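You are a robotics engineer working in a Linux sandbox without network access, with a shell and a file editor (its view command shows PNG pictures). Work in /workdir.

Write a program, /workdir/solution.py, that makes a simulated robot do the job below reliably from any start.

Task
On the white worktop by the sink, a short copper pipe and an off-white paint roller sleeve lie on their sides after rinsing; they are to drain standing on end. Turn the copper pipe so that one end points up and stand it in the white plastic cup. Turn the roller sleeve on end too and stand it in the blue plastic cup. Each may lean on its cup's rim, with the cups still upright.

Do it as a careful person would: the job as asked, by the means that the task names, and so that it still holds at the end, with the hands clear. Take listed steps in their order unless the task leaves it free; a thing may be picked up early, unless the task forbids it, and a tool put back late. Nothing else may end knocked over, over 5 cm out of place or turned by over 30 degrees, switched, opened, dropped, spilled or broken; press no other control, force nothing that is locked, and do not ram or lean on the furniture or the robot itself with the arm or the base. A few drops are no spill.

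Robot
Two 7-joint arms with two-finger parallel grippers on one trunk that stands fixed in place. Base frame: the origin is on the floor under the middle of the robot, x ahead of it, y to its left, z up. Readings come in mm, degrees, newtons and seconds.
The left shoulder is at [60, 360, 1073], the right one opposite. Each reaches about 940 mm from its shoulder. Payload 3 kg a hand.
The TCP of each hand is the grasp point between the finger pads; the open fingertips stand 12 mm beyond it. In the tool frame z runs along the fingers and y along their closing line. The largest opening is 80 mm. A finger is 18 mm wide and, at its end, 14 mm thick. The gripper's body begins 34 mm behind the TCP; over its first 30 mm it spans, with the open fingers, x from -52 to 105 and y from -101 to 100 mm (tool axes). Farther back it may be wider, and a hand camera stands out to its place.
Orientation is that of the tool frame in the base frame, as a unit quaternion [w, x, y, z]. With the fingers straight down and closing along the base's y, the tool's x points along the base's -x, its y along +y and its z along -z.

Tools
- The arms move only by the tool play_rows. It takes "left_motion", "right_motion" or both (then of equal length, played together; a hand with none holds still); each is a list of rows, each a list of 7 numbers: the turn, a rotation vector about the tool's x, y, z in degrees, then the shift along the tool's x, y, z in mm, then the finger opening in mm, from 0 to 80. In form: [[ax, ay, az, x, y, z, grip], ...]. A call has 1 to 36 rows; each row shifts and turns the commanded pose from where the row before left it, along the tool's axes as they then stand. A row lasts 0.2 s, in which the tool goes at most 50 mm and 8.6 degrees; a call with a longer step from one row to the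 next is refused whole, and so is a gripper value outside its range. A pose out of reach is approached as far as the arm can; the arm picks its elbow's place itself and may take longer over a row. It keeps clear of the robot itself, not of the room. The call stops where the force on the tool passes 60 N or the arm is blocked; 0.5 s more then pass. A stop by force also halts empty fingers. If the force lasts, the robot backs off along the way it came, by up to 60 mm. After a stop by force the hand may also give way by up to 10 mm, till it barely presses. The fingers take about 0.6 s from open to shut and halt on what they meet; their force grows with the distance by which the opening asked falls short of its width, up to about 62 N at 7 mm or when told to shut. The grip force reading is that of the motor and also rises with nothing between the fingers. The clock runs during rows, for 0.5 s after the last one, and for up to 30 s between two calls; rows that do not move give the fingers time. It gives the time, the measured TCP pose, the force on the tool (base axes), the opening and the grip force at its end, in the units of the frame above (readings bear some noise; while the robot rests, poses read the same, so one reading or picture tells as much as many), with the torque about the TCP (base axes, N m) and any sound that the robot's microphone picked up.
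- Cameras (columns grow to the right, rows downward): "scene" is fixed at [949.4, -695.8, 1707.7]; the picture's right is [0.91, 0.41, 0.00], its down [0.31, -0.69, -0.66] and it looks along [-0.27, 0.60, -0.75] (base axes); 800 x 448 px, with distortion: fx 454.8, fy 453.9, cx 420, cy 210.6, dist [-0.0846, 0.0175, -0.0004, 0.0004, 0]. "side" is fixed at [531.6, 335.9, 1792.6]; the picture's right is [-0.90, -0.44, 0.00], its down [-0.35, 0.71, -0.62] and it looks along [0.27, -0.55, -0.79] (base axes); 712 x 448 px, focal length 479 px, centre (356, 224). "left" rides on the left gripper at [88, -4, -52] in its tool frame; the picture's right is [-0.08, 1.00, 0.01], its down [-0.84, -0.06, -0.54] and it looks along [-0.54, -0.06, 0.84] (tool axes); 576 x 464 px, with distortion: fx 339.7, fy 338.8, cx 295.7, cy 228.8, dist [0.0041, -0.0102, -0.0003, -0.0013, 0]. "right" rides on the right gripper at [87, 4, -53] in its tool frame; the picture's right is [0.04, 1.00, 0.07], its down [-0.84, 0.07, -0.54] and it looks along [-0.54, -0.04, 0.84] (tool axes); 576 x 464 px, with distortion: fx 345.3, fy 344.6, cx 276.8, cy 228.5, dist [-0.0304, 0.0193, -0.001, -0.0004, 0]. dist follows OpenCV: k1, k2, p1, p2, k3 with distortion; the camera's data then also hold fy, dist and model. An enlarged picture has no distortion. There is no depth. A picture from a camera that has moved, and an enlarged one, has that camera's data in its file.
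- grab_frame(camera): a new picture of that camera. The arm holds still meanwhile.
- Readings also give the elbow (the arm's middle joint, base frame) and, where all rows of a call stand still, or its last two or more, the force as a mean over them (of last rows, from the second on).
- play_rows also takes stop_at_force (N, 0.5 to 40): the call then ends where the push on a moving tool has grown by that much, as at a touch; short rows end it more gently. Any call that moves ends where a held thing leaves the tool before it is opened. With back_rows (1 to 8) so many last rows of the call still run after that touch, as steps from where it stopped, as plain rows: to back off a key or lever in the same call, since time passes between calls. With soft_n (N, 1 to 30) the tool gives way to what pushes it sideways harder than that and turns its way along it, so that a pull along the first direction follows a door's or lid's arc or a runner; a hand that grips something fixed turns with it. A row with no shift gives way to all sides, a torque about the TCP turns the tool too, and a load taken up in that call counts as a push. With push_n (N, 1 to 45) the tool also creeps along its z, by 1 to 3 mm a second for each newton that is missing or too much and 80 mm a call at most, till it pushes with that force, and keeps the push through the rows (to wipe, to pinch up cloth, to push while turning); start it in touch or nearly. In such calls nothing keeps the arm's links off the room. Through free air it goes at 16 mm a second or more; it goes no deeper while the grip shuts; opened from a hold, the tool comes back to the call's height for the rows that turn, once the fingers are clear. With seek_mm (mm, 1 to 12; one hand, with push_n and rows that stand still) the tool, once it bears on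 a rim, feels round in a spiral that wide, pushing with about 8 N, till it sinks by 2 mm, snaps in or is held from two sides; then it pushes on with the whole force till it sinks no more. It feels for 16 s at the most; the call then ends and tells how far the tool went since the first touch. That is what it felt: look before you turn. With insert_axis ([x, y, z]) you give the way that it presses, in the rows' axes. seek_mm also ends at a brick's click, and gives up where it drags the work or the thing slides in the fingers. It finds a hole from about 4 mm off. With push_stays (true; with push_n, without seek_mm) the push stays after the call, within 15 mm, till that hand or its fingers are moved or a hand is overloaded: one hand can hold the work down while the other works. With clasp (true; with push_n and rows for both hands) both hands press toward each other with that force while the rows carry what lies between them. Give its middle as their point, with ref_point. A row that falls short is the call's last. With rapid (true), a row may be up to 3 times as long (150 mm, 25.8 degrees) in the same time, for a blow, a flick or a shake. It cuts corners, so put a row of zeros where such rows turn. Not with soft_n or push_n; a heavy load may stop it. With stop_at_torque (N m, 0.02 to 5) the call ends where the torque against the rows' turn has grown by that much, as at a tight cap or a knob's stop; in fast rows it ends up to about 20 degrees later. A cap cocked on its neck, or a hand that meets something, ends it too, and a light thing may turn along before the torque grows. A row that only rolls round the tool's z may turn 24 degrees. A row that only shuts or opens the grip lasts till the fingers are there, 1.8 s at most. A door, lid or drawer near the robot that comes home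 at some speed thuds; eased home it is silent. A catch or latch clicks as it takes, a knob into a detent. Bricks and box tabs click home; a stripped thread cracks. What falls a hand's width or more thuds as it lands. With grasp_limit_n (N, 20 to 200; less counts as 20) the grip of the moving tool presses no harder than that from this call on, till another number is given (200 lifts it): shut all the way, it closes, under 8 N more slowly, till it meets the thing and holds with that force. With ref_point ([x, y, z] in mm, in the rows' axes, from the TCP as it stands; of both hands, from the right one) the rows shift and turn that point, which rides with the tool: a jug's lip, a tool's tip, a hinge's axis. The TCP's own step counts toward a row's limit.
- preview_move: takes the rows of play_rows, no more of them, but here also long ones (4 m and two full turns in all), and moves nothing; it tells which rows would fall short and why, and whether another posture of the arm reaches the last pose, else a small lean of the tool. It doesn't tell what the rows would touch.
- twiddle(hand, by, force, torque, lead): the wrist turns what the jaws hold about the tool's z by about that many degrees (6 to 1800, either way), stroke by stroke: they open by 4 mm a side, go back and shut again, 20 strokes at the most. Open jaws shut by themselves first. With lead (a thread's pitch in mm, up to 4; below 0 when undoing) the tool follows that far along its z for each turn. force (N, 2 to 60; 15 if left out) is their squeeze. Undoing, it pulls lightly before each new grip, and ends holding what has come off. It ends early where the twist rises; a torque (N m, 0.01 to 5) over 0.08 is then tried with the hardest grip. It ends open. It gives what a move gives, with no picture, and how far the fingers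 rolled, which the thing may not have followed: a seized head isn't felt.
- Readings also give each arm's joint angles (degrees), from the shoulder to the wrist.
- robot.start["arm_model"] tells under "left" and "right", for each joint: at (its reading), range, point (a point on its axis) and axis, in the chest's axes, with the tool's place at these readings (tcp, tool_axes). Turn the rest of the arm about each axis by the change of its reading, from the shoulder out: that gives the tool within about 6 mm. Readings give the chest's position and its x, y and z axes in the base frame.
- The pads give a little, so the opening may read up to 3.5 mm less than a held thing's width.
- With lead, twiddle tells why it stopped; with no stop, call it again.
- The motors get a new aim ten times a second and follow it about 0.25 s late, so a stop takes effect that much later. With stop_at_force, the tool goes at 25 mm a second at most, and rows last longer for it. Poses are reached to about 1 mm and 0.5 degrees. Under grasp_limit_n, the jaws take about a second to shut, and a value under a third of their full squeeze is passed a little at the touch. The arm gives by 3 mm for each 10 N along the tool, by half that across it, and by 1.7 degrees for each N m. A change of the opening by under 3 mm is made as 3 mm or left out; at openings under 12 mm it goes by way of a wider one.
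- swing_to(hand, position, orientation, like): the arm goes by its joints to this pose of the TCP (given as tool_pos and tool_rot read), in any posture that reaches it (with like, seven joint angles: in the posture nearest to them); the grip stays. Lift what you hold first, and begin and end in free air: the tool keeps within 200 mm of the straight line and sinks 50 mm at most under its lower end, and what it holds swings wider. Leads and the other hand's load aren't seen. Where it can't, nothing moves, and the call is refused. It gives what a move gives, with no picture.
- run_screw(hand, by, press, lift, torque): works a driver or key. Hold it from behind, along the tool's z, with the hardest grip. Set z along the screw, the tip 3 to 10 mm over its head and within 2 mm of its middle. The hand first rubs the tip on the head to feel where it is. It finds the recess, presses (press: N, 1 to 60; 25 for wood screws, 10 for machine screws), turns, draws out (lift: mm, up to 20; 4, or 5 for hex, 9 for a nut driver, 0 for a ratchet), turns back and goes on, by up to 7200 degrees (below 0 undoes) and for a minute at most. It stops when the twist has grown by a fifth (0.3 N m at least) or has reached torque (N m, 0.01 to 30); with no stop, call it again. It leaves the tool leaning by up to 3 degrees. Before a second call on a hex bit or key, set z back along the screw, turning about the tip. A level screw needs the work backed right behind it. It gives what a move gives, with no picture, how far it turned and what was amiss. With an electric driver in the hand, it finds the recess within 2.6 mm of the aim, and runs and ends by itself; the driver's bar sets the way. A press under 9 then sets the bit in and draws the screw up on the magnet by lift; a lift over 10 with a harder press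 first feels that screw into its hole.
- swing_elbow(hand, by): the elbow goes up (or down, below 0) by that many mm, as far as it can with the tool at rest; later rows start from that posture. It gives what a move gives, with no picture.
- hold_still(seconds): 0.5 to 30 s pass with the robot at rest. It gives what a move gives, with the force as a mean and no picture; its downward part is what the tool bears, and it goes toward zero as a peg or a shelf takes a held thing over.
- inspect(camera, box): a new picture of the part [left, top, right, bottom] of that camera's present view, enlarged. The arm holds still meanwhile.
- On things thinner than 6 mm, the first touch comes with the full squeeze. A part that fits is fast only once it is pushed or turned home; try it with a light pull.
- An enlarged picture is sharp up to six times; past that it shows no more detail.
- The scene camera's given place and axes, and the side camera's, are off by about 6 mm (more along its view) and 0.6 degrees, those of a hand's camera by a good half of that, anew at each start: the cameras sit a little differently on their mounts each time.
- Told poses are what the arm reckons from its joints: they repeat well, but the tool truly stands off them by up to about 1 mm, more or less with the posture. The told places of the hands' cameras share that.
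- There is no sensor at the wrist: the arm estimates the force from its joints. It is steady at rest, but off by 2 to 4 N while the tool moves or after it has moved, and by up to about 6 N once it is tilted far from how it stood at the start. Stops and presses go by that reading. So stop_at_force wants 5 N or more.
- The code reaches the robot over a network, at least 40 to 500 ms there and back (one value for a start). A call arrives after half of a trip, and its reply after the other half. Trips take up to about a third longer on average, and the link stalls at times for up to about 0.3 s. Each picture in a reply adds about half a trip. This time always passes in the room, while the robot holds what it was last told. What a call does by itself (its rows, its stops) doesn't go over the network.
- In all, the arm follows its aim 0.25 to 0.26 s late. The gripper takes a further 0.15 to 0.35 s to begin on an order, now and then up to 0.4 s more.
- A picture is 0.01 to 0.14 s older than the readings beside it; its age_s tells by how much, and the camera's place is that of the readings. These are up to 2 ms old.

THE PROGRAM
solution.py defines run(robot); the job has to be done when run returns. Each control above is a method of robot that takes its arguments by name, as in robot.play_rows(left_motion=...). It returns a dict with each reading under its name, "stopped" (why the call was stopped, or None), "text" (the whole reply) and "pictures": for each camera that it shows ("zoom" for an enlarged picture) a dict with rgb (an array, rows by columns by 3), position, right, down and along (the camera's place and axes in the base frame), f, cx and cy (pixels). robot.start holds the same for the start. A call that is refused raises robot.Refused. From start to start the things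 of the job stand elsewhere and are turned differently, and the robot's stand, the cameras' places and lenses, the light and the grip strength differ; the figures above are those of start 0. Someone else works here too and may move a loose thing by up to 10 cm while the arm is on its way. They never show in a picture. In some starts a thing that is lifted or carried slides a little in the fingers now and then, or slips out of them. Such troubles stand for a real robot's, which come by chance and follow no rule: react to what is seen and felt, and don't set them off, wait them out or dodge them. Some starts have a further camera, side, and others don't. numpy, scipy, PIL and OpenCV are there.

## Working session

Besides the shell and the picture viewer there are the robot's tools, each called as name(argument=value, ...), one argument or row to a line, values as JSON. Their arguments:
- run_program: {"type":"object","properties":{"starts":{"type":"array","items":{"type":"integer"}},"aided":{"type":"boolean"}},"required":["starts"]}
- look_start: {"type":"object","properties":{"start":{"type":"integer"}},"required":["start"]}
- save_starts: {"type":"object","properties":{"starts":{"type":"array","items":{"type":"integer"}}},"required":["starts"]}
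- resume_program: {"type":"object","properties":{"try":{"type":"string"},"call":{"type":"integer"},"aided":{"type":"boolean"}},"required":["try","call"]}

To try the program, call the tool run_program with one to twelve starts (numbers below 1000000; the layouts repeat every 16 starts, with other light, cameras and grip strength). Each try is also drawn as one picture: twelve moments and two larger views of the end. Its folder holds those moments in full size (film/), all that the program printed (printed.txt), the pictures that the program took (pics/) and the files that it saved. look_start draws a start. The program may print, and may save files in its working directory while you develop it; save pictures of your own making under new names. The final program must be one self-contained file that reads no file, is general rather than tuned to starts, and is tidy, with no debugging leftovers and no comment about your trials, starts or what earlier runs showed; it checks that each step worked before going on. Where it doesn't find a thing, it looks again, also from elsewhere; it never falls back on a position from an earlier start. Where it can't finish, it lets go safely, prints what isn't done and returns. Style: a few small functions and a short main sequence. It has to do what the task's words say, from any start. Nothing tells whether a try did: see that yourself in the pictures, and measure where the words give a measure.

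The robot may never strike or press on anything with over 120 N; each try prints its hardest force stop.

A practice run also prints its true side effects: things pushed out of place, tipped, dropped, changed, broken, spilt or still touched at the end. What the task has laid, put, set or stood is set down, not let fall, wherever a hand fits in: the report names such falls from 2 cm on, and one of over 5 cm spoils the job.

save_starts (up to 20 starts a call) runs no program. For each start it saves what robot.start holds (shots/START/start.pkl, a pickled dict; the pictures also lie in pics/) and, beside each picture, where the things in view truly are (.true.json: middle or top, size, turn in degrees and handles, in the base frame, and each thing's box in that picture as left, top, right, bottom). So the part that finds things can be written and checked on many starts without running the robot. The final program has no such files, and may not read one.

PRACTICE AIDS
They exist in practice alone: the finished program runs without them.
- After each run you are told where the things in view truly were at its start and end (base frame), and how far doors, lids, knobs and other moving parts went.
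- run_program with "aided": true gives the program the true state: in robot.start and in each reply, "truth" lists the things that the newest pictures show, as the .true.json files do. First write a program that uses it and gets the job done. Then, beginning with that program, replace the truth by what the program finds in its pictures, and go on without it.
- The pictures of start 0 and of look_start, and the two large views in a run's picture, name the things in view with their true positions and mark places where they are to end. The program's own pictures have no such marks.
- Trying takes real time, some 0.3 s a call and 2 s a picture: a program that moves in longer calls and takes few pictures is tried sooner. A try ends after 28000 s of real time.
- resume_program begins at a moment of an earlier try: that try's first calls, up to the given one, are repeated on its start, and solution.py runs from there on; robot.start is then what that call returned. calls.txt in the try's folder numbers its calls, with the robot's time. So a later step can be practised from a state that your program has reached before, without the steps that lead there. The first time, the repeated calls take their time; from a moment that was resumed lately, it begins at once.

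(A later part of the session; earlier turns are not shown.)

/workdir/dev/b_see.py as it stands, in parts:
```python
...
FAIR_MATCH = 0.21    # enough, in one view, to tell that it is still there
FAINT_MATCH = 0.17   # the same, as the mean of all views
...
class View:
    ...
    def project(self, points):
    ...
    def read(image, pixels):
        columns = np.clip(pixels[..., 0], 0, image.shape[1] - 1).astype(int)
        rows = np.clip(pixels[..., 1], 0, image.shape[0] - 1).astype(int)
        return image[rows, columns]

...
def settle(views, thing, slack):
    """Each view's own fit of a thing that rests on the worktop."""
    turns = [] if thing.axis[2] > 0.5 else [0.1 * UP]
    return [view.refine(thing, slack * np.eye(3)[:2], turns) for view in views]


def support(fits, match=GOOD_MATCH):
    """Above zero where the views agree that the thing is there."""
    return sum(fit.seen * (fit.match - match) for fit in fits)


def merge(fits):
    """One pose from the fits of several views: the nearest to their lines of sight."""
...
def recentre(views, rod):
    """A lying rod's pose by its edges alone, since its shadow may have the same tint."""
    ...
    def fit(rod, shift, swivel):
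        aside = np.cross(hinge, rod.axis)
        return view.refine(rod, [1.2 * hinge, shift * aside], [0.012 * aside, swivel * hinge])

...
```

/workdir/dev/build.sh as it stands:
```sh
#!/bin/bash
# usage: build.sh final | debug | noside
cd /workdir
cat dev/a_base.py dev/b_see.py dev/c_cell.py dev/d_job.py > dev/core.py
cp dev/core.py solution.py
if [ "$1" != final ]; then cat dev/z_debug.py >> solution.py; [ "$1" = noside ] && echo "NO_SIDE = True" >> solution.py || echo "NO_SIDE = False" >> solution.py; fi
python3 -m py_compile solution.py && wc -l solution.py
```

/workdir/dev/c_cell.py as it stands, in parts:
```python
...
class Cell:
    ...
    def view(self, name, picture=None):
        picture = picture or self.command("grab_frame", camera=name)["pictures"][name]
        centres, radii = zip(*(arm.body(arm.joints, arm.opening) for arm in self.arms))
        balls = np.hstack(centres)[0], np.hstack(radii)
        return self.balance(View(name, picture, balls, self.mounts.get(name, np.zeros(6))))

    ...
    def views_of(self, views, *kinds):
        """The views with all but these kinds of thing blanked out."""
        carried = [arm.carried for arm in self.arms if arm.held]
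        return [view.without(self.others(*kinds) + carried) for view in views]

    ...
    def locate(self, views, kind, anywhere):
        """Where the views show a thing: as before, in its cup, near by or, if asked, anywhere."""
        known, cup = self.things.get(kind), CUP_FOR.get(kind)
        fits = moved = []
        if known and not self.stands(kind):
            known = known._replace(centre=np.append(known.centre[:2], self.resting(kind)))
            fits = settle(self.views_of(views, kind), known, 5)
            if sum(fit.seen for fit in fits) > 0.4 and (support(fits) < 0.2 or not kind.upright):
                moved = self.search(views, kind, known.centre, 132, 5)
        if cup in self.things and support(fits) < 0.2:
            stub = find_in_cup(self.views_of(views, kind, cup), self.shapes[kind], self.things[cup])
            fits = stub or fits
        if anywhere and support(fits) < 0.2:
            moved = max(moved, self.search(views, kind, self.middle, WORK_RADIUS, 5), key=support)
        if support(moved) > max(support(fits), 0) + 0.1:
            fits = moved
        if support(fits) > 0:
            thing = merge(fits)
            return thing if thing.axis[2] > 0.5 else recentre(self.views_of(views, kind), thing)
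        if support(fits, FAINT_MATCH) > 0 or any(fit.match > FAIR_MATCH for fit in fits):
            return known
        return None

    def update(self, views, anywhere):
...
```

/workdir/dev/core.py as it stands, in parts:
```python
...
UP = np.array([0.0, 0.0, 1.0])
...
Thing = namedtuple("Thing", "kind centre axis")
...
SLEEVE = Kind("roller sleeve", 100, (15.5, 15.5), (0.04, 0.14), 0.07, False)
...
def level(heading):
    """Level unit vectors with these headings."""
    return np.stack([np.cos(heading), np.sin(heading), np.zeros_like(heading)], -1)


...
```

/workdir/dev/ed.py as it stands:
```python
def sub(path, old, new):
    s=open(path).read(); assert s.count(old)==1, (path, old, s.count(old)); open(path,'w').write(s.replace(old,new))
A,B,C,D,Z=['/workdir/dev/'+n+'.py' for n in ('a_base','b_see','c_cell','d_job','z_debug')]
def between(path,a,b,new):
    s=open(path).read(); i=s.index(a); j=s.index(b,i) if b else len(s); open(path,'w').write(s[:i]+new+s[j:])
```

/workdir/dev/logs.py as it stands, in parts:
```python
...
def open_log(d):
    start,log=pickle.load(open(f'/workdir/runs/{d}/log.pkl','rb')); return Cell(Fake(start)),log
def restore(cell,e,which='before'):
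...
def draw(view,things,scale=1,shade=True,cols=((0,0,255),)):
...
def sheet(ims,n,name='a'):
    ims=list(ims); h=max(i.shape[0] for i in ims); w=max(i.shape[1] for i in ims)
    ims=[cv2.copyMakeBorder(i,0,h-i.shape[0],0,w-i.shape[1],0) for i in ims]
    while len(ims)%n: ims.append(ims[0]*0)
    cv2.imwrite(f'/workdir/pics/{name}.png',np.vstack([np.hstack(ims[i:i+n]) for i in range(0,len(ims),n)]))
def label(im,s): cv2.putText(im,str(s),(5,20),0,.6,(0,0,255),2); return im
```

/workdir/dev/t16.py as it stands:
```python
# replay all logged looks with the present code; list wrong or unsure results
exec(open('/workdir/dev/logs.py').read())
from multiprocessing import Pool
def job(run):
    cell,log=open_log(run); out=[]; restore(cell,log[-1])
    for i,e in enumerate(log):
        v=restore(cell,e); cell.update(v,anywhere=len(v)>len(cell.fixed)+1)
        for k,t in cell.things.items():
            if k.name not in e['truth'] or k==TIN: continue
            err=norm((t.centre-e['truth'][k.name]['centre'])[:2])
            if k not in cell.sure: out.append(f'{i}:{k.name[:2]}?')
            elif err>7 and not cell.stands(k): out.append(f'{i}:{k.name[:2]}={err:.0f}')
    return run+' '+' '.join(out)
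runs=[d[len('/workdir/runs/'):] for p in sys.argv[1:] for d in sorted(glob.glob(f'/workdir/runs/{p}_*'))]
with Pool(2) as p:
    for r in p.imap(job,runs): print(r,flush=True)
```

```bash
cd /workdir && cat dev/d_job.py; cat dev/z_debug.py
```

```text
# ---------------------------------------------------------------- moving

REST = np.radians([-18, -35, 0, 135, 0, 80, 0])


def move(cell, arm, position, rotation, step=25, **options):
    """Take the tool straight to a pose, in steps of that many mm. True if it got there."""
    here, facing = arm.pose
    twist = Rotation.from_matrix(facing.T @ rotation).as_rotvec()
    count = min(int(max(norm(position - here) / step, np.degrees(norm(twist)) / 5)) + 1, 36)
    rows = [[*np.degrees(twist) / count,
             *(position - here) @ facing @ turn(twist * i / count) / count,
             0 if arm.held else OPENING] for i in range(count)]
    motion = {f"{arm.side}_motion": np.array(rows).tolist()}
    stopped = cell.command("play_rows", **motion, **options)["stopped"]
    return not stopped and norm(arm.pose[0] - position) < 5


def set_fingers(cell, arm, opening):
    cell.command("play_rows", **{f"{arm.side}_motion": [[0, 0, 0, 0, 0, 0, opening]] * 3})


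def lower(cell, arm, position, rotation, beyond):
    """Go down to a pose and a little beyond, until something is felt. Gives the height left."""
    for depth, step in ((min(beyond, -9), 5), (beyond, 1.2)):
        for _ in range(3):
            before = arm.pose[0][2]
            if move(cell, arm, position - depth * UP, rotation, step, stop_at_force=8):
                break
            if before - arm.pose[0][2] < 1.5:
                return arm.pose[0][2] - position[2]
    return arm.pose[0][2] - position[2]


def rise(cell, arm):
    """Take the hand straight up into free air."""
    position, rotation = arm.pose
    lowest = spine(arm.carried)[:, 2].min() if arm.held else position[2]
    near = [height for x, y, _, height in cell.posts() if norm(position[:2] - (x, y)) < 30]
    lift = cell.top + HOVER + 15 + max(near, default=0) / 2 - lowest
    if lift > 5:
        move(cell, arm, position + lift * UP, rotation)


def swing_leg(cell, arm, joints):
    """Swing to a near posture, in two halves if the robot finds no way at one go."""
    [position], [rotation], _, _ = arm.forward(joints)
    orientation = np.roll(Rotation.from_matrix(rotation).as_quat(), 1)
    try:
        reply = cell.command("swing_to", hand=arm.side, position=position.tolist(),
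                             orientation=orientation.tolist(), like=np.degrees(joints).tolist())
    except cell.robot.Refused:
        if abs(joints - arm.joints).max() < 0.2:
            raise
        swing_leg(cell, arm, (joints + arm.joints) / 2)
        swing_leg(cell, arm, joints)
    else:
        if reply["stopped"]:
            raise Setback(reply["stopped"])


def swing(cell, arm, goal):
    """Swing an arm to a posture, once the other one is at rest."""
    for other in cell.arms:
        if other is not arm and abs(other.joints - REST).max() > 0.2:
            for joints in plan_route(cell, other, REST):
                swing_leg(cell, other, joints)
    arm.barred.append(goal)
    for joints in plan_route(cell, arm, goal):
        swing_leg(cell, arm, joints)
    arm.barred.pop()


# ---------------------------------------------------------------- the steps of the job

def rough_look(cell, views, middle, top):
    """Find the things near a guessed place. Gives the support, their middle and their height."""
    cell.middle, cell.top = middle, top
    cell.things, cell.tints, cell.sightings = {}, {}, []
    views = [cell.balance(view) for view in views]
    for kind in KINDS:
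        cell.shapes[kind] = kind
        fits = resize(cell.search(views, kind, middle, WORK_RADIUS, 20))
        if support(fits) > 0.1:
            cell.things[kind], cell.shapes[kind] = merge(fits), fits[0].thing.kind
            cell.sightings.append(fits)
    if cell.things:
        centres = np.array([thing.centre for thing in cell.others()])
        cell.middle = (centres.min(0) + centres.max(0)) / 2
        cell.top = adjust(cell.sightings, top, 100)[1]
    return sum(map(support, cell.sightings)), cell.middle, cell.top


def overviews(cell):
    """Views from the hands, held at new places high over the work, and from the fixed cameras."""
    views, swerves = [], next(cell.swerves)
    arms = [arm for arm in cell.arms if arm.held] or cell.arms
    reaches = [norm(cell.middle - arm.shoulder) for arm in arms]
    for arm, reach in zip(arms, reaches):
        for swerve in swerves if reach < min(reaches) + 250 else ():
            rotation = turn((arm.heading(cell.middle) + np.radians(swerve)) * UP) * (-1, 1, -1)
            way = (cell.middle + 170 * rotation[:, 0] - arm.shoulder)[:2]
            place = np.append(arm.shoulder[:2] + unit(way) * min(norm(way), 640), cell.top + 340)
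            plan = plan_descents(cell, arm, place[None], rotation[None], [], 0)[0]
            if plan.score > -np.inf:
                swing(cell, arm, plan.joints)
                views.append(cell.view(arm.side))
    return views + [cell.view(name) for name in cell.fixed]


def survey(cell):
    """Find the things and the worktop's height, and adjust the cameras to each other."""
    views = [cell.view(name) for name in ["left", "right"] + cell.fixed]
    looks = [rough_look(cell, views, guess, USUAL_WORKTOP) for guess in WORK_GUESSES]
    _, cell.middle, cell.top = max(looks, key=lambda look: look[0])
    views = overviews(cell) + views
    rough_look(cell, views, cell.middle, cell.top)
    if len(cell.things) < 3:
        raise Setback("too few things were found on the worktop")
    cell.mounts, cell.top = adjust(cell.sightings, cell.top, 100)
    cell.sure = set(cell.things)
    cell.places = [thing.centre[:2] for thing in cell.others()]
    spots = disc(cell.middle, 340, 20, cell.top + 20)
    votes = 0
    for view in cell.views_of(views):
        pixels = view.project(spots)
        coloured = norm(view.read(view.tint, pixels) - view.neutral) > 0.3
        votes += view.read(view.free, pixels) * (coloured - 0.7)
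    cell.clutter = spots[votes > 0]


def make_sure(cell, kinds):
    """Look again, from new places each time, unless the last look showed these things."""
    if not kinds <= cell.sure:
        cell.update(overviews(cell), anywhere=True)
    if not kinds <= cell.sure:
        raise Setback("not found: " + ", ".join(kind.name for kind in kinds - cell.sure))


def reach_for(cell, kind, plan, tilt, inset):
    """Go down over a rod, looking on the way. Gives the rod and the plan as last seen."""
    arm = plan.arm
    swing(cell, arm, plan.joints)
    for height in (HOVER, 38):
        move(cell, arm, plan.position + height * UP, plan.rotation)
        cell.look(arm)
        if kind not in cell.sure or cell.stands(kind):
            raise Setback(f"the {kind.name} no longer lies where it did")
        rod = cell.things[kind]
        rod = rod._replace(axis=rod.axis * np.sign(rod.axis @ plan.rotation[:, 0]))
        before, [plan] = plan, plan_grasps(cell, arm, kind, [rod], tilt, inset, from_here=True)
        if norm(plan.position - before.position) > 15:
            raise Setback(f"the {kind.name} has moved")
        if not still_holds(before, plan, 15):
            arm.barred.append(before.joints)
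            raise Setback(f"the planned way down to the {kind.name} does not hold")
    return rod, plan


def pick_up(cell, kind):
    """Take a lying rod. Gives the arm, and whether the grasp is one that leads to the cup."""
    plan, tilt, inset, for_cup = choose_grasp(cell, kind)
    rod, (_, arm, joints, position, rotation) = reach_for(cell, kind, plan, tilt, inset)
    left_over = lower(cell, arm, position, rotation, 20)
    if left_over > 11:
        arm.barred.append(joints)
        raise Setback(f"the hand met something on its way down to the {kind.name}")
    cell.mounts, cell.top = adjust(cell.sightings, cell.top + left_over + 2, 0.3)
    rod = rod._replace(centre=np.append(rod.centre[:2], cell.resting(kind)))
    move(cell, arm, *grasp_pose(cell, rod, tilt, inset))
    set_fingers(cell, arm, 0)
    cell.grips.append((kind, tilt, inset))
    if not 0.9 < arm.opening / rod.kind.radii[0] < 2.3:
        raise Setback(f"the fingers did not close on the {kind.name}")
    gripped = find_gripped(cell.view(arm.side), rod, *arm.pose, arm.opening)
    if norm(gripped.centre - rod.centre) > 15:
        raise Setback(f"the {kind.name} is not gripped at the intended place")
    arm.held, arm.load = kind, in_tool(gripped, *arm.pose)
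    cell.places += list(spine(cell.things.pop(kind), 4)[:, :2])
    rise(cell, arm)
    cell.look(arm)
    return arm, for_cup


def let_go(cell, arm):
    """Open the fingers, go up and look at what was left."""
    cell.things[arm.held] = Thing(cell.shapes[arm.held], arm.carried.centre, -arm.carried.axis)
    arm.held = arm.load = None
    set_fingers(cell, arm, OPENING)
    rise(cell, arm)
    cell.look(arm)


def go_into_cup(cell, arm, plan):
    """Lower the held rod onto its cup's floor, looking on the way. True if it got there."""
    cup, misses = CUP_FOR[arm.held], 0
    over_rim = cell.shapes[cup].length + 7
    for height, slack, may_miss in ((HOVER, 25, 1), (over_rim, 25, 1), (36, 12, 0)):
        if height < HOVER:
            move(cell, arm, plan.position + height * UP, plan.rotation, 5, stop_at_force=10)
        cell.look(arm)
        misses = 0 if cup in cell.sure else misses + 1
        before, plan = plan, plan_standing(cell, arm, arm.held, arm.load, from_here=True)
        if misses > may_miss or not still_holds(before, plan, slack):
            return False
        move(cell, arm, plan.position + height * UP, plan.rotation, 5)
    spare = plan.position[2] - finger_drop(plan.rotation) - (cell.rim(cup) + 2)
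    return lower(cell, arm, plan.position, plan.rotation, min(spare, 6)) < 10


def put_in_cup(cell, arm):
    """Stand the held rod in its cup. False if that can't be done with this hold."""
    for _ in range(3):
        plan = plan_standing(cell, arm, arm.held, arm.load)
        if plan.score < -20:
            break
        swing(cell, arm, plan.joints)
        if go_into_cup(cell, arm, plan):
            let_go(cell, arm)
            return True
        arm.barred.append(plan.joints)
        rise(cell, arm)
        make_sure(cell, {CUP_FOR[arm.held]})
    return False


def lay_down(cell, arm):
    """Lay the held rod on free worktop."""
    plan = plan_laying(cell, arm)
    if plan.score == -np.inf:
        raise Setback(f"there is no place to lay the {arm.held.name}")
    swing(cell, arm, plan.joints)
    lower(cell, arm, plan.position, plan.rotation, 6)
    let_go(cell, arm)


def stand_in_cup(cell, rod):
    """Go on until the rod is seen to stand in its cup."""
    clear_hands(cell)
    for _ in range(4):
        make_sure(cell, {rod, CUP_FOR[rod]})
        if cell.stands(rod):
            return
        arm, for_cup = pick_up(cell, rod)
        if not (for_cup and put_in_cup(cell, arm)):
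            lay_down(cell, arm)
    raise Setback(f"no hold on the {rod.name} led to its cup")


def clear_hands(cell):
    """Lay down what the hands hold and take them up into free air."""
    for arm in cell.arms:
        if not arm.held and arm.opening < OPENING - 5:
            set_fingers(cell, arm, OPENING)
        rise(cell, arm)
        if arm.held:
            lay_down(cell, arm)


def withdraw(cell):
    """Bring both arms to rest; a rod that is still held is first set down where it is."""
    for arm in cell.arms:
        if arm.held:
            position, rotation = arm.pose
            height = spine(arm.carried)[:, 2].min() - cell.top
            lower(cell, arm, position - height * UP, rotation, 5)
            let_go(cell, arm)
    swing(cell, cell.arms[0], REST)


def persist(step, cell, *arguments):
    """Repeat a step, with free hands and after a new look, until it works. False if it won't."""
    for count in range(TRIES):
        try:
            if count:
                clear_hands(cell)
                cell.look(min(cell.arms, key=lambda arm: norm(arm.pose[0] - cell.middle)))
            step(cell, *arguments)
            return True
        except (Setback, cell.robot.Refused) as why:
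            print(f"Setback: {why}")
    return False


def run(robot):
    cell, stood = Cell(robot), []
    if persist(survey, cell):
        stood = [rod for rod in (PIPE, SLEEVE) if persist(stand_in_cup, cell, rod)]
        cell.sure.clear()   # so that both are checked by a new look from above
        stood = [rod for rod in stood if persist(stand_in_cup, cell, rod)]
    if not persist(withdraw, cell):
        print("Not done: the arms are not back at rest.")
    for rod, cup in CUP_FOR.items():
        if rod in stood:
            print(f"Done: the {rod.name} stands in the {cup.name}.")
        else:
            print(f"Not done: the {rod.name} is not seen to stand in the {cup.name}.")


# ---- debug wrapper (development only)
import pickle, time, sys, traceback
_run = run
_N = {'copper ferrule pipe': PIPE, 'mini roller sleeve': SLEEVE, 'white mixing cup': WHITE_CUP, 'blue mixing cup': BLUE_CUP, 'open soap paste tin': TIN}
def run(robot):
    import contextlib
    np.set_printoptions(precision=1, suppress=True, linewidth=200)
    truth = {}; log = []
    if NO_SIDE: robot.start['pictures'].pop('side', None)
    def note(r):
        tr = r.get('truth') or []
        for t in (tr['things'] if isinstance(tr, dict) else tr):
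            if t['name'] in _N: truth[_N[t['name']]] = t
    note(robot.start)
    oc = Cell.command
    def command(self, tool, **k):
        r = oc(self, tool, **k); note(r)
        if r['stopped'] and 'as much as' not in r['stopped']: print('  STOP', r['stopped'])
        for l in r['text'].split('\n'):
            if not l.startswith(('left', 'right', 'chest', 't:', 'taken', 'stopped')): print('  TEXT', l)
        return r
    Cell.command = command
    def report(cell, tag):
        o = []
        for k, t in cell.things.items():
            o.append(k.name[:2] + ('' if k in cell.sure else '?') + ('^' if cell.stands(k) else '') + (' %.0f' % norm((t.centre - truth[k]['centre'])[:2]) if k in truth else ' %.0f,%.0f' % tuple(t.centre[:2])))
        for a in cell.arms:
            if a.held:
                c = a.carried; s = 'held (%.0f,%.0f) %.0fdeg sq%.2f' % (a.load.centre[0], a.load.centre[2], np.degrees(np.arctan2(a.load.axis[2], a.load.axis[0])), a.load.kind.squash)
                if a.held in truth:
                    t = truth[a.held]; s += ' err %.1f tilt %.0f/%.0f' % (norm(c.centre - t['centre']), np.degrees(np.arcsin(min(1, abs(c.axis[2])))), t['tilt'])
                o.append(s)
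        print('  ', tag, cell.readings['t'], ' | '.join(o))
    ou = Cell.update
    def update(self, views, anywhere):
        before = {k.name: (t.centre, t.axis) for k, t in self.things.items()}
        ou(self, views, anywhere); report(self, 'look%d' % len(log))
        log.append(dict(pics=[(v.name, {**v.picture, 'rgb': cv2.imencode('.png', v.picture['rgb'])[1]}) for v in views], truth={k.name: t for k, t in truth.items()}, before=before,
            after={k.name: (t.centre, t.axis) for k, t in self.things.items()}, top=self.top, shapes={k.name: tuple(s) for k, s in self.shapes.items()}, middle=self.middle, mounts=self.mounts, clutter=self.clutter, places=self.places,
            loads=[a.held and (a.held.name, a.load.kind.squash, a.load.centre, a.load.axis) for a in self.arms],
            state={k: v for k, v in self.readings.items() if k not in ('pictures', 'truth')}))
    Cell.update = update
    g = globals()
    def wrap(name, show):
        f = g[name]
        def w(*a, **k):
            t0 = time.process_time(); r = f(*a, **k); s = show(r, *a)
            if s: print(' ', name, s, '(%.0fs)' % (time.process_time() - t0))
            return r
        g[name] = w
    hands = []
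    def keep(name):
        f = g[name]
        def w(view, rod, p, r, *more):
            out = f(view, rod, p, r, *more); t = lambda x: (x.kind.name, x.kind.squash, x.centre, x.axis)
            hands.append(dict(what=name, look=len(log), rod=t(rod), out=t(out), pose=(p, r), truth={k.name: t for k, t in truth.items()},
                pic=name == 'find_gripped' and (view.name, {**view.picture, 'rgb': cv2.imencode('.png', view.picture['rgb'])[1]})))
            return out
        g[name] = w
    keep('find_gripped'); keep('find_in_hand')
    true_top = lambda: truth[BLUE_CUP]['foot_top_z'][0] if BLUE_CUP in truth else 0
    wrap('choose_grasp', lambda r, c, k: f'{k.name} {r[0].arm.side} {r[0].score:.0f} {r[1:]} {np.degrees(r[0].joints).round()}')
    wrap('go_into_cup', lambda r, c, a, p: f'{r} score {p.score:.0f} {np.degrees(p.joints).round()}')
    wrap('plan_laying', lambda r, *a: f'{r.score:.0f} {r.position}')
    wrap('lower', lambda r, c, *a: f'{r:.1f} top {c.top - true_top():.1f}')
    wrap('rough_look', lambda r, c, *a: report(c, 'rough') or f'top {c.top - true_top():.1f} ' + str([round(float(s.length / k.length), 2) for k, s in c.shapes.items()]))
    with open('out.txt', 'w') as f, contextlib.redirect_stdout(f):
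        try: _run(robot)
        except Exception: print('CRASH', traceback.format_exc()[-1200:])
        print('cpu', round(time.process_time()))
    pickle.dump((robot.start, log), open('log.pkl', 'wb')); pickle.dump(hands, open('hands.pkl', 'wb'))
```

```bash
cd /workdir && nproc && bash dev/build.sh final && awk 'length>100' solution.py; (time python3 dev/t18.py) 2>&1 | tail -20; (python3 dev/t11.py 0 > /tmp/t11_0.txt 2>&1 &) ; (python3 dev/t11.py 1 > /tmp/t11_1.txt 2>&1 &) ; time python3 dev/t16.py 025 2>&1 | tail -40
```

```text
2
1034 solution.py
tcp [ 753.36 -109.45  925.36] true offset 49.69231548823164
-4 [0, 0, 0, 0, 0, 0, 0, 0, 0, 0, 0, 0, 0, 0, 0, 0]
-2 [0, 0, 0, 0, 0, 0, 0, 0, 0, 0, 0, 0, 0, 0, 0, 0]
0 [0, 0, 0, 0, 0, 0, 0, 0, 0, 0, 0, 0, 0, 0, 0, 0]
2 [0, 0, 0, 0, 0, 0, 0, 0, 0, 0, 0, 0, 0, 0, 0, 0]
4 [0, 0, 0, 0, 0, 0, 0, 0, 0, 0, 0, 0, 0, 0, 0, 0]

real	0m9.536s
user	0m9.530s
sys	0m0.132s
025_start104 
025_start105 16:wh? 18:wh?
025_start106 
025_start107 
025_start108 
025_start109 
025_start110 
025_start111 
025_start112 8:ro=16
025_start113 7:ro=12 8:ro=15 9:ro=15 10:ro=15 11:ro=14
025_start114 
025_start115 
real	4m22.296s
user	5m4.320s
sys	0m1.615s
```

```bash
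cd /workdir && cat dev/t16.py dev/logs.py dev/show.py; cat /tmp/t11_0.txt | tail -15; cat /tmp/t11_1.txt | tail -15; cat dev/t21.py
```

```text
# replay all logged looks with the present code; list wrong or unsure results
exec(open('/workdir/dev/logs.py').read())
from multiprocessing import Pool
def job(run):
    cell,log=open_log(run); out=[]; restore(cell,log[-1])
    for i,e in enumerate(log):
        v=restore(cell,e); cell.update(v,anywhere=len(v)>len(cell.fixed)+1)
        for k,t in cell.things.items():
            if k.name not in e['truth'] or k==TIN: continue
            err=norm((t.centre-e['truth'][k.name]['centre'])[:2])
            if k not in cell.sure: out.append(f'{i}:{k.name[:2]}?')
            elif err>7 and not cell.stands(k): out.append(f'{i}:{k.name[:2]}={err:.0f}')
    return run+' '+' '.join(out)
runs=[d[len('/workdir/runs/'):] for p in sys.argv[1:] for d in sorted(glob.glob(f'/workdir/runs/{p}_*'))]
with Pool(2) as p:
    for r in p.imap(job,runs): print(r,flush=True)
import pickle,glob,time,sys,os
sys.path.insert(0,'/workdir/dev')
for f in ('a_base','b_see','c_cell','d_job'): exec(open(f'/workdir/dev/{f}.py').read())
np.set_printoptions(precision=2, suppress=True, linewidth=190)
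BY={k.name:k for k in KINDS}
class Fake:
    Refused=Exception
    def __init__(s,start): s.start=start
def open_log(d):
    start,log=pickle.load(open(f'/workdir/runs/{d}/log.pkl','rb')); return Cell(Fake(start)),log
def restore(cell,e,which='before'):
    cell.readings.update(e['state']); cell.top=e['top']; cell.middle=e['middle']; cell.mounts=e['mounts']; cell.clutter=e['clutter']; cell.places=e['places']
    cell.shapes.update({BY[n]:Kind(*s) for n,s in e.get('shapes',{}).items()})
    cell.things={BY[n]:Thing(cell.shapes[BY[n]],*v) for n,v in e[which].items()}
    for k in CUP_FOR:
        if cell.stands(k) and cell.things[k].centre[2]>cell.top+75: cell.things[k]=cell.things[k]._replace(kind=k._replace(length=k.length-66,stub=True))
    for a,l in zip(cell.arms,e['loads']):
        a.held=l and BY[l[0]]; a.load=l and Thing(BY[l[0]]._replace(squash=l[1]),l[2],l[3])
    return [cell.view(n,{**p,'rgb':cv2.imdecode(p['rgb'],1)}) for n,p in e['pics']]
def draw(view,things,scale=1,shade=True,cols=((0,0,255),)):
    im=view.picture['rgb'][:,:,::-1].copy()
    if shade: im[view.free==0]=(im[view.free==0]*0.7).astype(np.uint8)
    im=cv2.resize(im,None,fx=scale,fy=scale)
    for i,t in enumerate(things):
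        m,_=view.outline(t.kind,t.centre[None],t.axis[None])
        for p in m[0]:
            if abs(p).max()<5000: cv2.circle(im,(p*scale).astype(int).tolist(),1,cols[i%len(cols)],-1)
    return im
def sheet(ims,n,name='a'):
    ims=list(ims); h=max(i.shape[0] for i in ims); w=max(i.shape[1] for i in ims)
    ims=[cv2.copyMakeBorder(i,0,h-i.shape[0],0,w-i.shape[1],0) for i in ims]
    while len(ims)%n: ims.append(ims[0]*0)
    cv2.imwrite(f'/workdir/pics/{name}.png',np.vstack([np.hstack(ims[i:i+n]) for i in range(0,len(ims),n)]))
def label(im,s): cv2.putText(im,str(s),(5,20),0,.6,(0,0,255),2); return im
# usage: show.py run look look ...
exec(open('/workdir/dev/logs.py').read())
cell,log=open_log(sys.argv[1]); ims=[]
for i in map(int,sys.argv[2:]):
    v=restore(cell,log[i],'after')
    ims+=[label(draw(w,cell.others()+[a.carried for a in cell.arms if a.held]),f'{i} {w.name}') for w in v]
sheet(ims,len(v) if len(v)<4 else 3)
017_start32 c 1 (1): 1 1 2 | r 2 (2): 2 3 3
017_start35 c 1 (1): 1 3 3 | r 3 (3): 3 2 4
018_start19 c 2 (2): 2 2 2 | r 2 (2): 2 2 2
018_start40 c 1 (1): 2 2 1 | r 4 (4): 5 2 2
019_start19 c 3 (2): 2 3 3 | r 2 (2): 3 2 3
020_start1 c 1 (1): 1 | r 1 (1): 2
020_start13 c 1 (1): 1 | r 3 (3): 4
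020_start6 c 3 (3): 3 | r 4 (3): 4
024_start16008 c 4 (4): 4 5 5 | r 1 (1): 2 2 1
025_start105 c 1 (0): 1 | r 1 (1): 1 1 2
025_start107 c 2 (2): 2 2 1 | r 3 (2): 2 1 2
025_start109 c 2 (2): 2 2 3 | r 3 (4): 4 3 2
025_start111 c 1 (1): 1 0 0 | r 1 (1): 1 1 0
025_start113 c 3 (3): 3 2 1 | r 2 (2): 2 1 2
025_start115 c 2 (2): 1 2 2 | r 1 (1): 1 1 1
017_start31 c 1 (1): 1 1 1 | r 2 (2): 1 1 1
017_start34 c 1 (2): 2 1 1 | r 1 (2): 1 2 1
017_start900011 c 1 (30): 1 1 1 | r 3 (3): 3 2 2
018_start36 c 2 (26): 2 7 6 | r 2 (2): 1 2 2
018_start44 c 1 (2): 1 1 1 | r 2 (2): 2 2 2
019_start36 c 2 (27): 2 2 2 | r 3 (2): 2 2 1
020_start10 c 2 (2): 1 | r 0 (1): 1
020_start15 c 3 (3): 3 | r 3 (3): 2
020_start8 c 2 (2): 2 | r 3 (3): 2
025_start104 c 2 (2): 2 2 1 | r 1 (1): 2 1 1
025_start106 c 2 (1): 2 2 2 | r 1 (1): 2 1 1
025_start108 c 2 (2): 1 1 1 | r 2 (2): 2 3 3
025_start110 c 1 (3): 1 2 2 | r 2 (21): 2 2 2
025_start112 c 1 (1): 2 2 2 | r 2 (2): 2 0 1
025_start114 c 0 (1): 0 2 2 | r 1 (1): 2 1 1
exec(open('/workdir/dev/logs.py').read())
for run,i in (('025_start113',7),('025_start113',8)):
    cell,log=open_log(run); restore(cell,log[-1]); v=restore(cell,log[i],'after'); t=log[i]['truth'][SLEEVE.name]; a=level(np.radians(t['yaw'])); print(cell.shapes[SLEEVE].length)
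    c=np.append(t['centre'][:2],cell.top+15.5)
    for w in v[:3 if i==7 else 1]:
        n=unit(np.cross(a,c-w.eye)); s=np.arange(-32,33,4)
        px=w.project(c+s[:,None,None]*n+np.linspace(-35,35,30)[None,:,None]*a)
        print(w.name,'\n rg',(100*(w.read(w.tint,px)-w.neutral).mean(1)[:,0]).round().astype(int),'\n yb',(100*(w.read(w.tint,px)-w.neutral).mean(1)[:,1]).round().astype(int),'\n L ',w.read(w.picture['rgb'],px).mean((1,2)).astype(int))
```

```bash
cd /workdir && cat > dev/t23.py <<'E'
exec(open('/workdir/dev/logs.py').read())
ims=[]
for run,i in (('025_start113',7),('025_start113',8),('025_start113',10),('025_start112',8)):
    cell,log=open_log(run); restore(cell,log[-1]); v=restore(cell,log[i]); t=log[i]['truth'][SLEEVE.name]; a=level(np.radians(t['yaw']))
    cell.update(v,False); rod=cell.things[SLEEVE]
    d=rod.centre-t['centre']; print(run,i,'along',d@a,'across',d@np.cross(UP,a),'len',rod.kind.length,rod.kind.radii, t.get('size'), 'before', (log[i]['before'][SLEEVE.name][0]-t['centre'])[:2])
    vs=cell.views_of(v,SLEEVE)
    true=Thing(rod.kind,np.append(t['centre'][:2],rod.centre[2]),a)
    for nm,g in (('found',rod),('true',true)):
        for sp in (rod.kind.spread,np.inf):
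            f=settle(vs,g._replace(kind=g.kind._replace(spread=sp)),4); print('  ',nm,sp,round(support(f),2),[(x.view.name,round(x.match,2),round(x.seen,2)) for x in f])
    for w in v[:3]:
        im=draw(w,[rod,true],2,cols=((0,0,255),(0,200,0))); p=(w.project(true.centre)*2).astype(int)
        im=cv2.copyMakeBorder(im,250,250,250,250,0)[p[1]:p[1]+500,p[0]:p[0]+500]; ims.append(label(im.copy(),f'{run} {i} {w.name}'))
    while len(ims)%3: ims.append(ims[0]*0)
sheet(ims,3)
E
python3 dev/t23.py
```

```text
025_start113 7 along 1.8585612148024115 across -12.202508093123422 len 100.0 [15.5 15.5] [100.0, 31.0, 31.0] before [10.43 -6.6 ]
   found 0.07 -0.01 [('left', np.float64(0.21), np.float64(1.0)), ('scene', np.float64(0.38), np.float64(0.76)), ('side', np.float64(0.37), np.float64(1.0))]
   found inf 0.23 [('left', np.float64(0.35), np.float64(1.0)), ('scene', np.float64(0.42), np.float64(0.76)), ('side', np.float64(0.44), np.float64(1.0))]
   true 0.07 -0.03 [('left', np.float64(0.28), np.float64(1.0)), ('scene', np.float64(0.36), np.float64(0.5)), ('side', np.float64(0.3), np.float64(1.0))]
   true inf 0.61 [('left', np.float64(0.57), np.float64(1.0)), ('scene', np.float64(0.52), np.float64(0.62)), ('side', np.float64(0.56), np.float64(1.0))]
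025_start113 8 along 0.7532378147184948 across -14.590684544896652 len 100.0 [15.5 15.5] [100.0, 31.0, 31.0] before [11.51 -9.  ]
   found 0.07 -0.1 [('left', np.float64(0.19), np.float64(1.0)), ('scene', np.float64(0.33), np.float64(0.54)), ('side', np.float64(0.34), np.float64(0.97))]
   found inf 0.08 [('left', np.float64(0.28), np.float64(1.0)), ('scene', np.float64(0.35), np.float64(0.54)), ('side', np.float64(0.43), np.float64(0.97))]
   true 0.07 0.04 [('left', np.float64(0.36), np.float64(0.92)), ('scene', np.float64(0.38), np.float64(0.58)), ('side', np.float64(0.29), np.float64(0.91))]
   true inf 0.57 [('left', np.float64(0.61), np.float64(0.92)), ('scene', np.float64(0.55), np.float64(0.58)), ('side', np.float64(0.51), np.float64(0.91))]
025_start113 10 along -0.20919235955223292 across -14.532156383567257 len 100.0 [15.5 15.5] [100.0, 31.0, 31.0] before [10.83 -9.69]
   found 0.07 -0.03 [('left', np.float64(0.22), np.float64(1.0)), ('scene', np.float64(0.38), np.float64(0.73)), ('side', np.float64(0.34), np.float64(1.0))]
   found inf 0.18 [('left', np.float64(0.36), np.float64(1.0)), ('scene', np.float64(0.39), np.float64(0.73)), ('side', np.float64(0.41), np.float64(1.0))]
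   true 0.07 0.04 [('left', np.float64(0.29), np.float64(1.0)), ('scene', np.float64(0.43), np.float64(0.62)), ('side', np.float64(0.32), np.float64(1.0))]
   true inf 0.64 [('left', np.float64(0.56), np.float64(1.0)), ('scene', np.float64(0.55), np.float64(0.62)), ('side', np.float64(0.58), np.float64(1.0))]
025_start112 8 along 1.6399784828100512 across -15.389112672580142 len 100.0 [15.5 15.5] [100.0, 31.0, 31.0] before [ -23.78 -104.97]
   found 0.07 0.3 [('left', np.float64(0.01), np.float64(0.43)), ('scene', np.float64(0.64), np.float64(0.99)), ('side', np.float64(0.46), np.float64(0.82))]
   found inf 0.48 [('left', np.float64(0.15), np.float64(0.45)), ('scene', np.float64(0.68), np.float64(0.99)), ('side', np.float64(0.56), np.float64(0.82))]
   true 0.07 0.01 [('left', np.float64(0.01), np.float64(0.49)), ('scene', np.float64(0.35), np.float64(0.99)), ('side', np.float64(0.49), np.float64(0.82))]
   true inf 0.3 [('left', np.float64(0.18), np.float64(0.47)), ('scene', np.float64(0.46), np.float64(0.98)), ('side', np.float64(0.59), np.float64(0.82))]
```

View /workdir/pics/a.png

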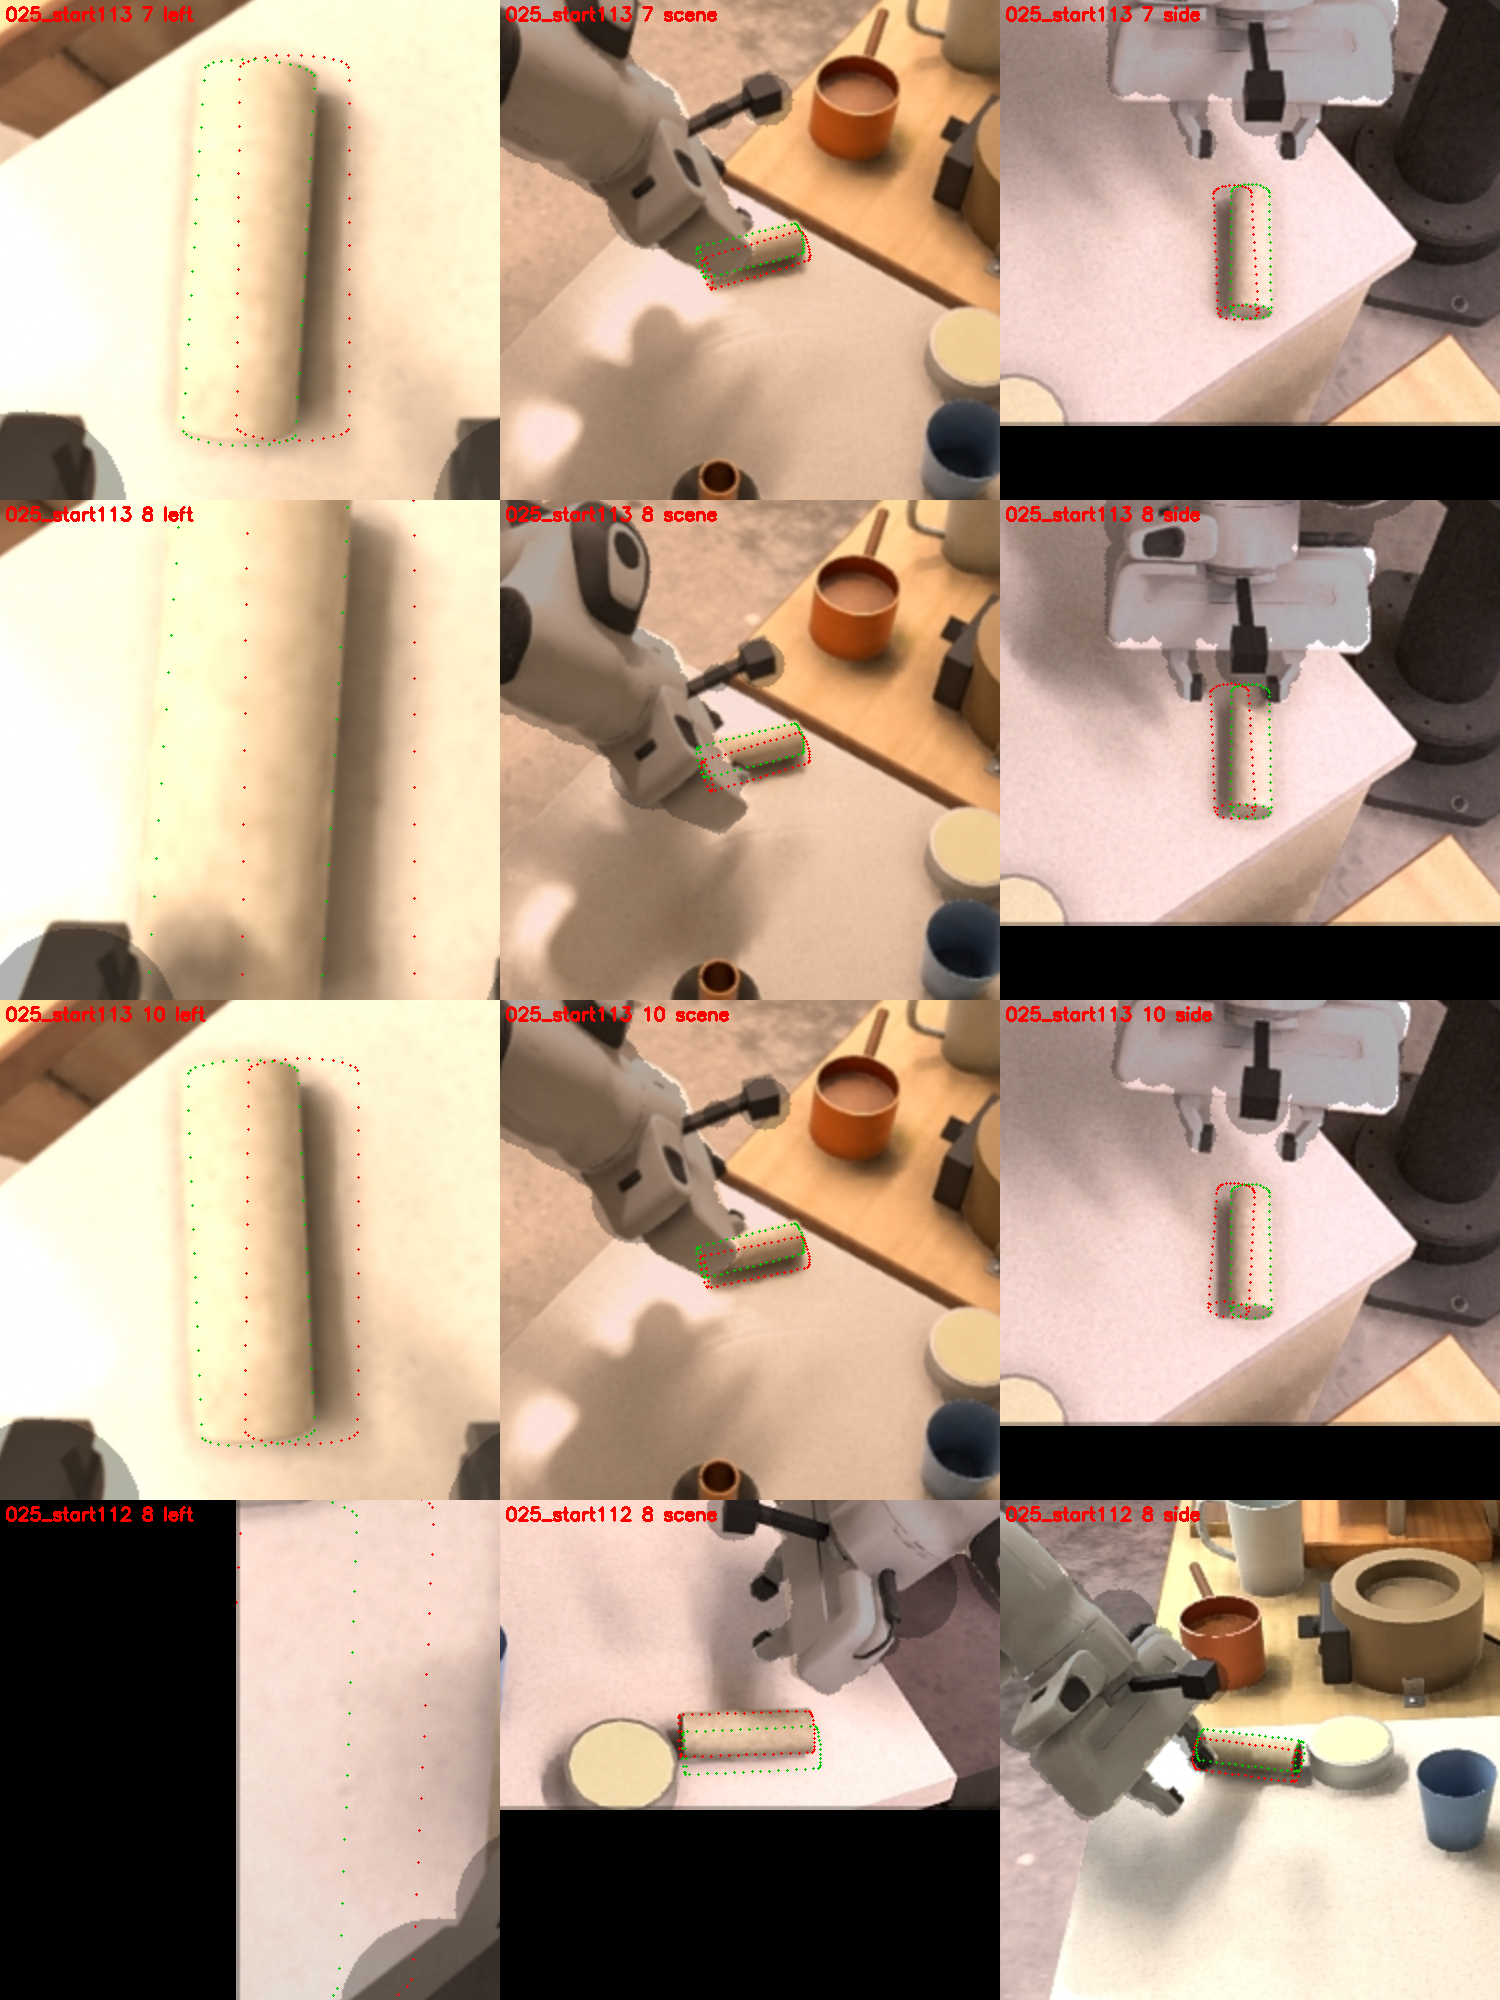

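```bash
cd /workdir && python3 - <<'E'
exec(open('dev/ed.py').read())
sub(C,'''        if support(fits) > 0:
            thing = merge(fits)
            return thing if thing.axis[2] > 0.5 else recentre(self.views_of(views, kind), thing)
        if support(fits, FAINT_MATCH) > 0 or any(fit.match > FAIR_MATCH for fit in fits):
            return known
        return None
''','''        if support(fits, FAINT_MATCH) <= 0 and all(fit.match < FAIR_MATCH for fit in fits):
            return None
        thing = merge(fits) if support(fits) > 0 else known
        lies = thing and thing.axis[2] < 0.5
        return recentre(self.views_of(views, kind), thing) if lies else thing
''')
E
bash dev/build.sh final; time python3 dev/t16.py 025
```

```text
1033 solution.py
025_start104 
025_start105 16:wh? 18:wh?
025_start106 
025_start107 
025_start108 
025_start109 
025_start110 
025_start111 
025_start112 8:ro=16
025_start113 
025_start114 
025_start115 
real	2m26.612s
user	4m35.443s
sys	0m1.412s
```

```bash
cd /workdir && time timeout 570 python3 dev/t16.py 015 017
```

```text
015_start19 5:bl?
015_start20 3:ro? 4:ro? 6:ro?
015_start23 7:ro?
015_start24 
015_start25 
015_start26 1:co=17
015_start27 13:wh? 16:wh?
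015_start28 
017_start29 
017_start30 11:wh? 12:wh?
017_start300005 
017_start31 
017_start32 
017_start34 1:co?
017_start35 
017_start900011 
real	3m39.955s
user	7m4.953s
sys	0m1.982s
```

```bash
cd /workdir && ls shots | tr '\n' ' '; cat dev/t8.py; time timeout 560 python3 dev/t8.py $(ls shots | head -40)
```

```text
0 1 10 1000 100003 11 12 13 14 15 16 16008 17 18 19 2 200004 20001 3 300005 333343 4 400006 5 500007 50002 555566 6 600008 7 700009 777773 8 800010 9 900011 999996 exec(open('/workdir/dev/logs.py').read())
import json
N={'copper ferrule pipe':PIPE,'mini roller sleeve':SLEEVE,'white mixing cup':WHITE_CUP,'blue mixing cup':BLUE_CUP,'open soap paste tin':TIN}
def truth(s):
    T={}
    for f in glob.glob(f'/workdir/shots/{s}/pics/*.true.json'):
        tr=json.load(open(f))
        for t in (tr['things'] if isinstance(tr,dict) else tr):
            if t['name'] in N: k=N[t['name']]; T[k]=Thing(k,np.array(t['centre']),UP if k.upright else level(np.radians(t['yaw'])))
    return T
if __name__=='__main__' and sys.argv[0].endswith('t8.py'):
  for s in map(int,sys.argv[1:]):
    st=pickle.load(open(f'/workdir/shots/{s}/start.pkl','rb')); T=truth(s); st['pictures'].pop('side',None)
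    cell=Cell(Fake(st)); cell.middle=np.array([780,0,0.]); views=[cell.view(n,p) for n,p in st['pictures'].items()]; o=[]; t0=time.time()
    for g in 780*level(np.radians([0,-45,45])):
        r=rough_look(cell,views,g,900); o.append('%.1f z%3.0f '%(r[0],r[2]-T[PIPE].centre[2]+13)+' '.join(k.name[0]+('%.0f'%norm((t.centre-T[k].centre)[:2]) if k in T else '') for k,t in cell.things.items()))
    print(s,' | '.join(o),'%.0fs'%(time.time()-t0),flush=True)
0 3.9 z -5 b20 s17 w14 c11 r10 | 0.6 z-15 c20 | 0.3 z-13 c732 22s
1 4.1 z  1 b8 s w7 c5 r10 | 1.3 z  5 c5 | 0.2 z-13 r422 19s
10 4.0 z  1 b7 s8 w1 c7 r11 | 1.4 z -2 c7 | 0.0 z-15  22s
1000 3.3 z -1 b9 s5 w3 c6 r10 | 0.8 z -3 c6 | 0.4 z-10 c876 18s
100003 0.0 z -1  | 3.8 z 12 b7 s w9 c3 r7 | 0.0 z -1  19s
11 0.0 z -2  | 3.8 z  2 b4 s w5 c1 r2 | 0.0 z -2  16s
12 5.0 z  2 b6 s9 w12 c7 r9 | 1.6 z  1 c7 r467 | 0.2 z-16 r404 20s
13 3.5 z  0 b8 s9 w6 c3 r3 | 0.9 z -3 c3 | 0.4 z-13 c768 19s
14 4.6 z -0 b2 s w1 c3 r2 | 0.0 z -8  | 0.0 z -8  20s
15 4.1 z -2 b12 s11 w19 c14 r9 | 1.2 z  0 c14 | 0.3 z-13 c853 17s
16 4.4 z -1 b9 s11 w11 c6 r6 | 0.6 z-11 c15 | 0.0 z-13  20s
16008 3.8 z  1 b7 s10 w7 c7 r5 | 1.1 z -9 c7 | 0.0 z-10  18s
17 3.9 z  9 b5 s w8 c4 r4 | 1.4 z  8 c6 | 0.2 z-23 c734 24s
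18 4.1 z -0 b9 s w9 c7 r7 | 0.0 z-12  | 0.0 z-12  19s
19 0.4 z -1 c848 | 3.4 z  3 b5 s w11 c3 r4 | 0.0 z -1  22s
2 4.2 z  2 b5 s w8 c5 r8 | 0.0 z-12  | 0.3 z-12 r509 20s
200004 4.5 z -1 b13 s w18 c11 r12 | 2.1 z -4 w19 c12 | 0.0 z-18  26s
20001 3.6 z  3 b10 s17 w9 c6 r7 | 0.9 z -5 c6 | 0.1 z -8 c776 23s
3 0.0 z -1  | 3.3 z  9 b5 s w6 c4 r7 | 0.0 z -1  20s
300005 3.0 z  2 b13 s w24 c17 r12 | 1.6 z  2 c15 r399 | 0.1 z-18 r454 24s
333343 4.1 z  8 b8 s w8 c7 r13 | 1.4 z 11 c9 | 0.5 z-10 c860 r590 28s
4 4.4 z  3 b7 s w11 c5 r9 | 1.9 z  5 w10 c5 | 0.0 z-18  21s
400006 0.2 z  4 c707 | 3.3 z  1 b8 s4 w4 c5 r4 | 0.0 z -1  20s
5 4.3 z -3 b5 s w7 c6 r4 | 1.2 z -6 c6 | 0.1 z-19 r520 26s
500007 3.8 z -6 b5 s2 w8 c4 r2 | 0.0 z-14  | 0.2 z-14 b2 23s
50002 3.8 z  0 b9 s w12 c8 r8 | 0.0 z-12  | 0.1 z -8 c805 23s
real	9m20.021s
user	8m39.331s
sys	0m0.852s
```

```bash
cd /workdir && bash dev/build.sh final && awk 'length>100' solution.py; cp solution.py dev/final_v2.py; grep -n "truth\|pickle\|open(" solution.py; tail -5 solution.py
```

```text
1033 solution.py
    for rod, cup in CUP_FOR.items():
        if rod in stood:
            print(f"Done: the {rod.name} stands in the {cup.name}.")
        else:
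            print(f"Not done: the {rod.name} is not seen to stand in the {cup.name}.")
```

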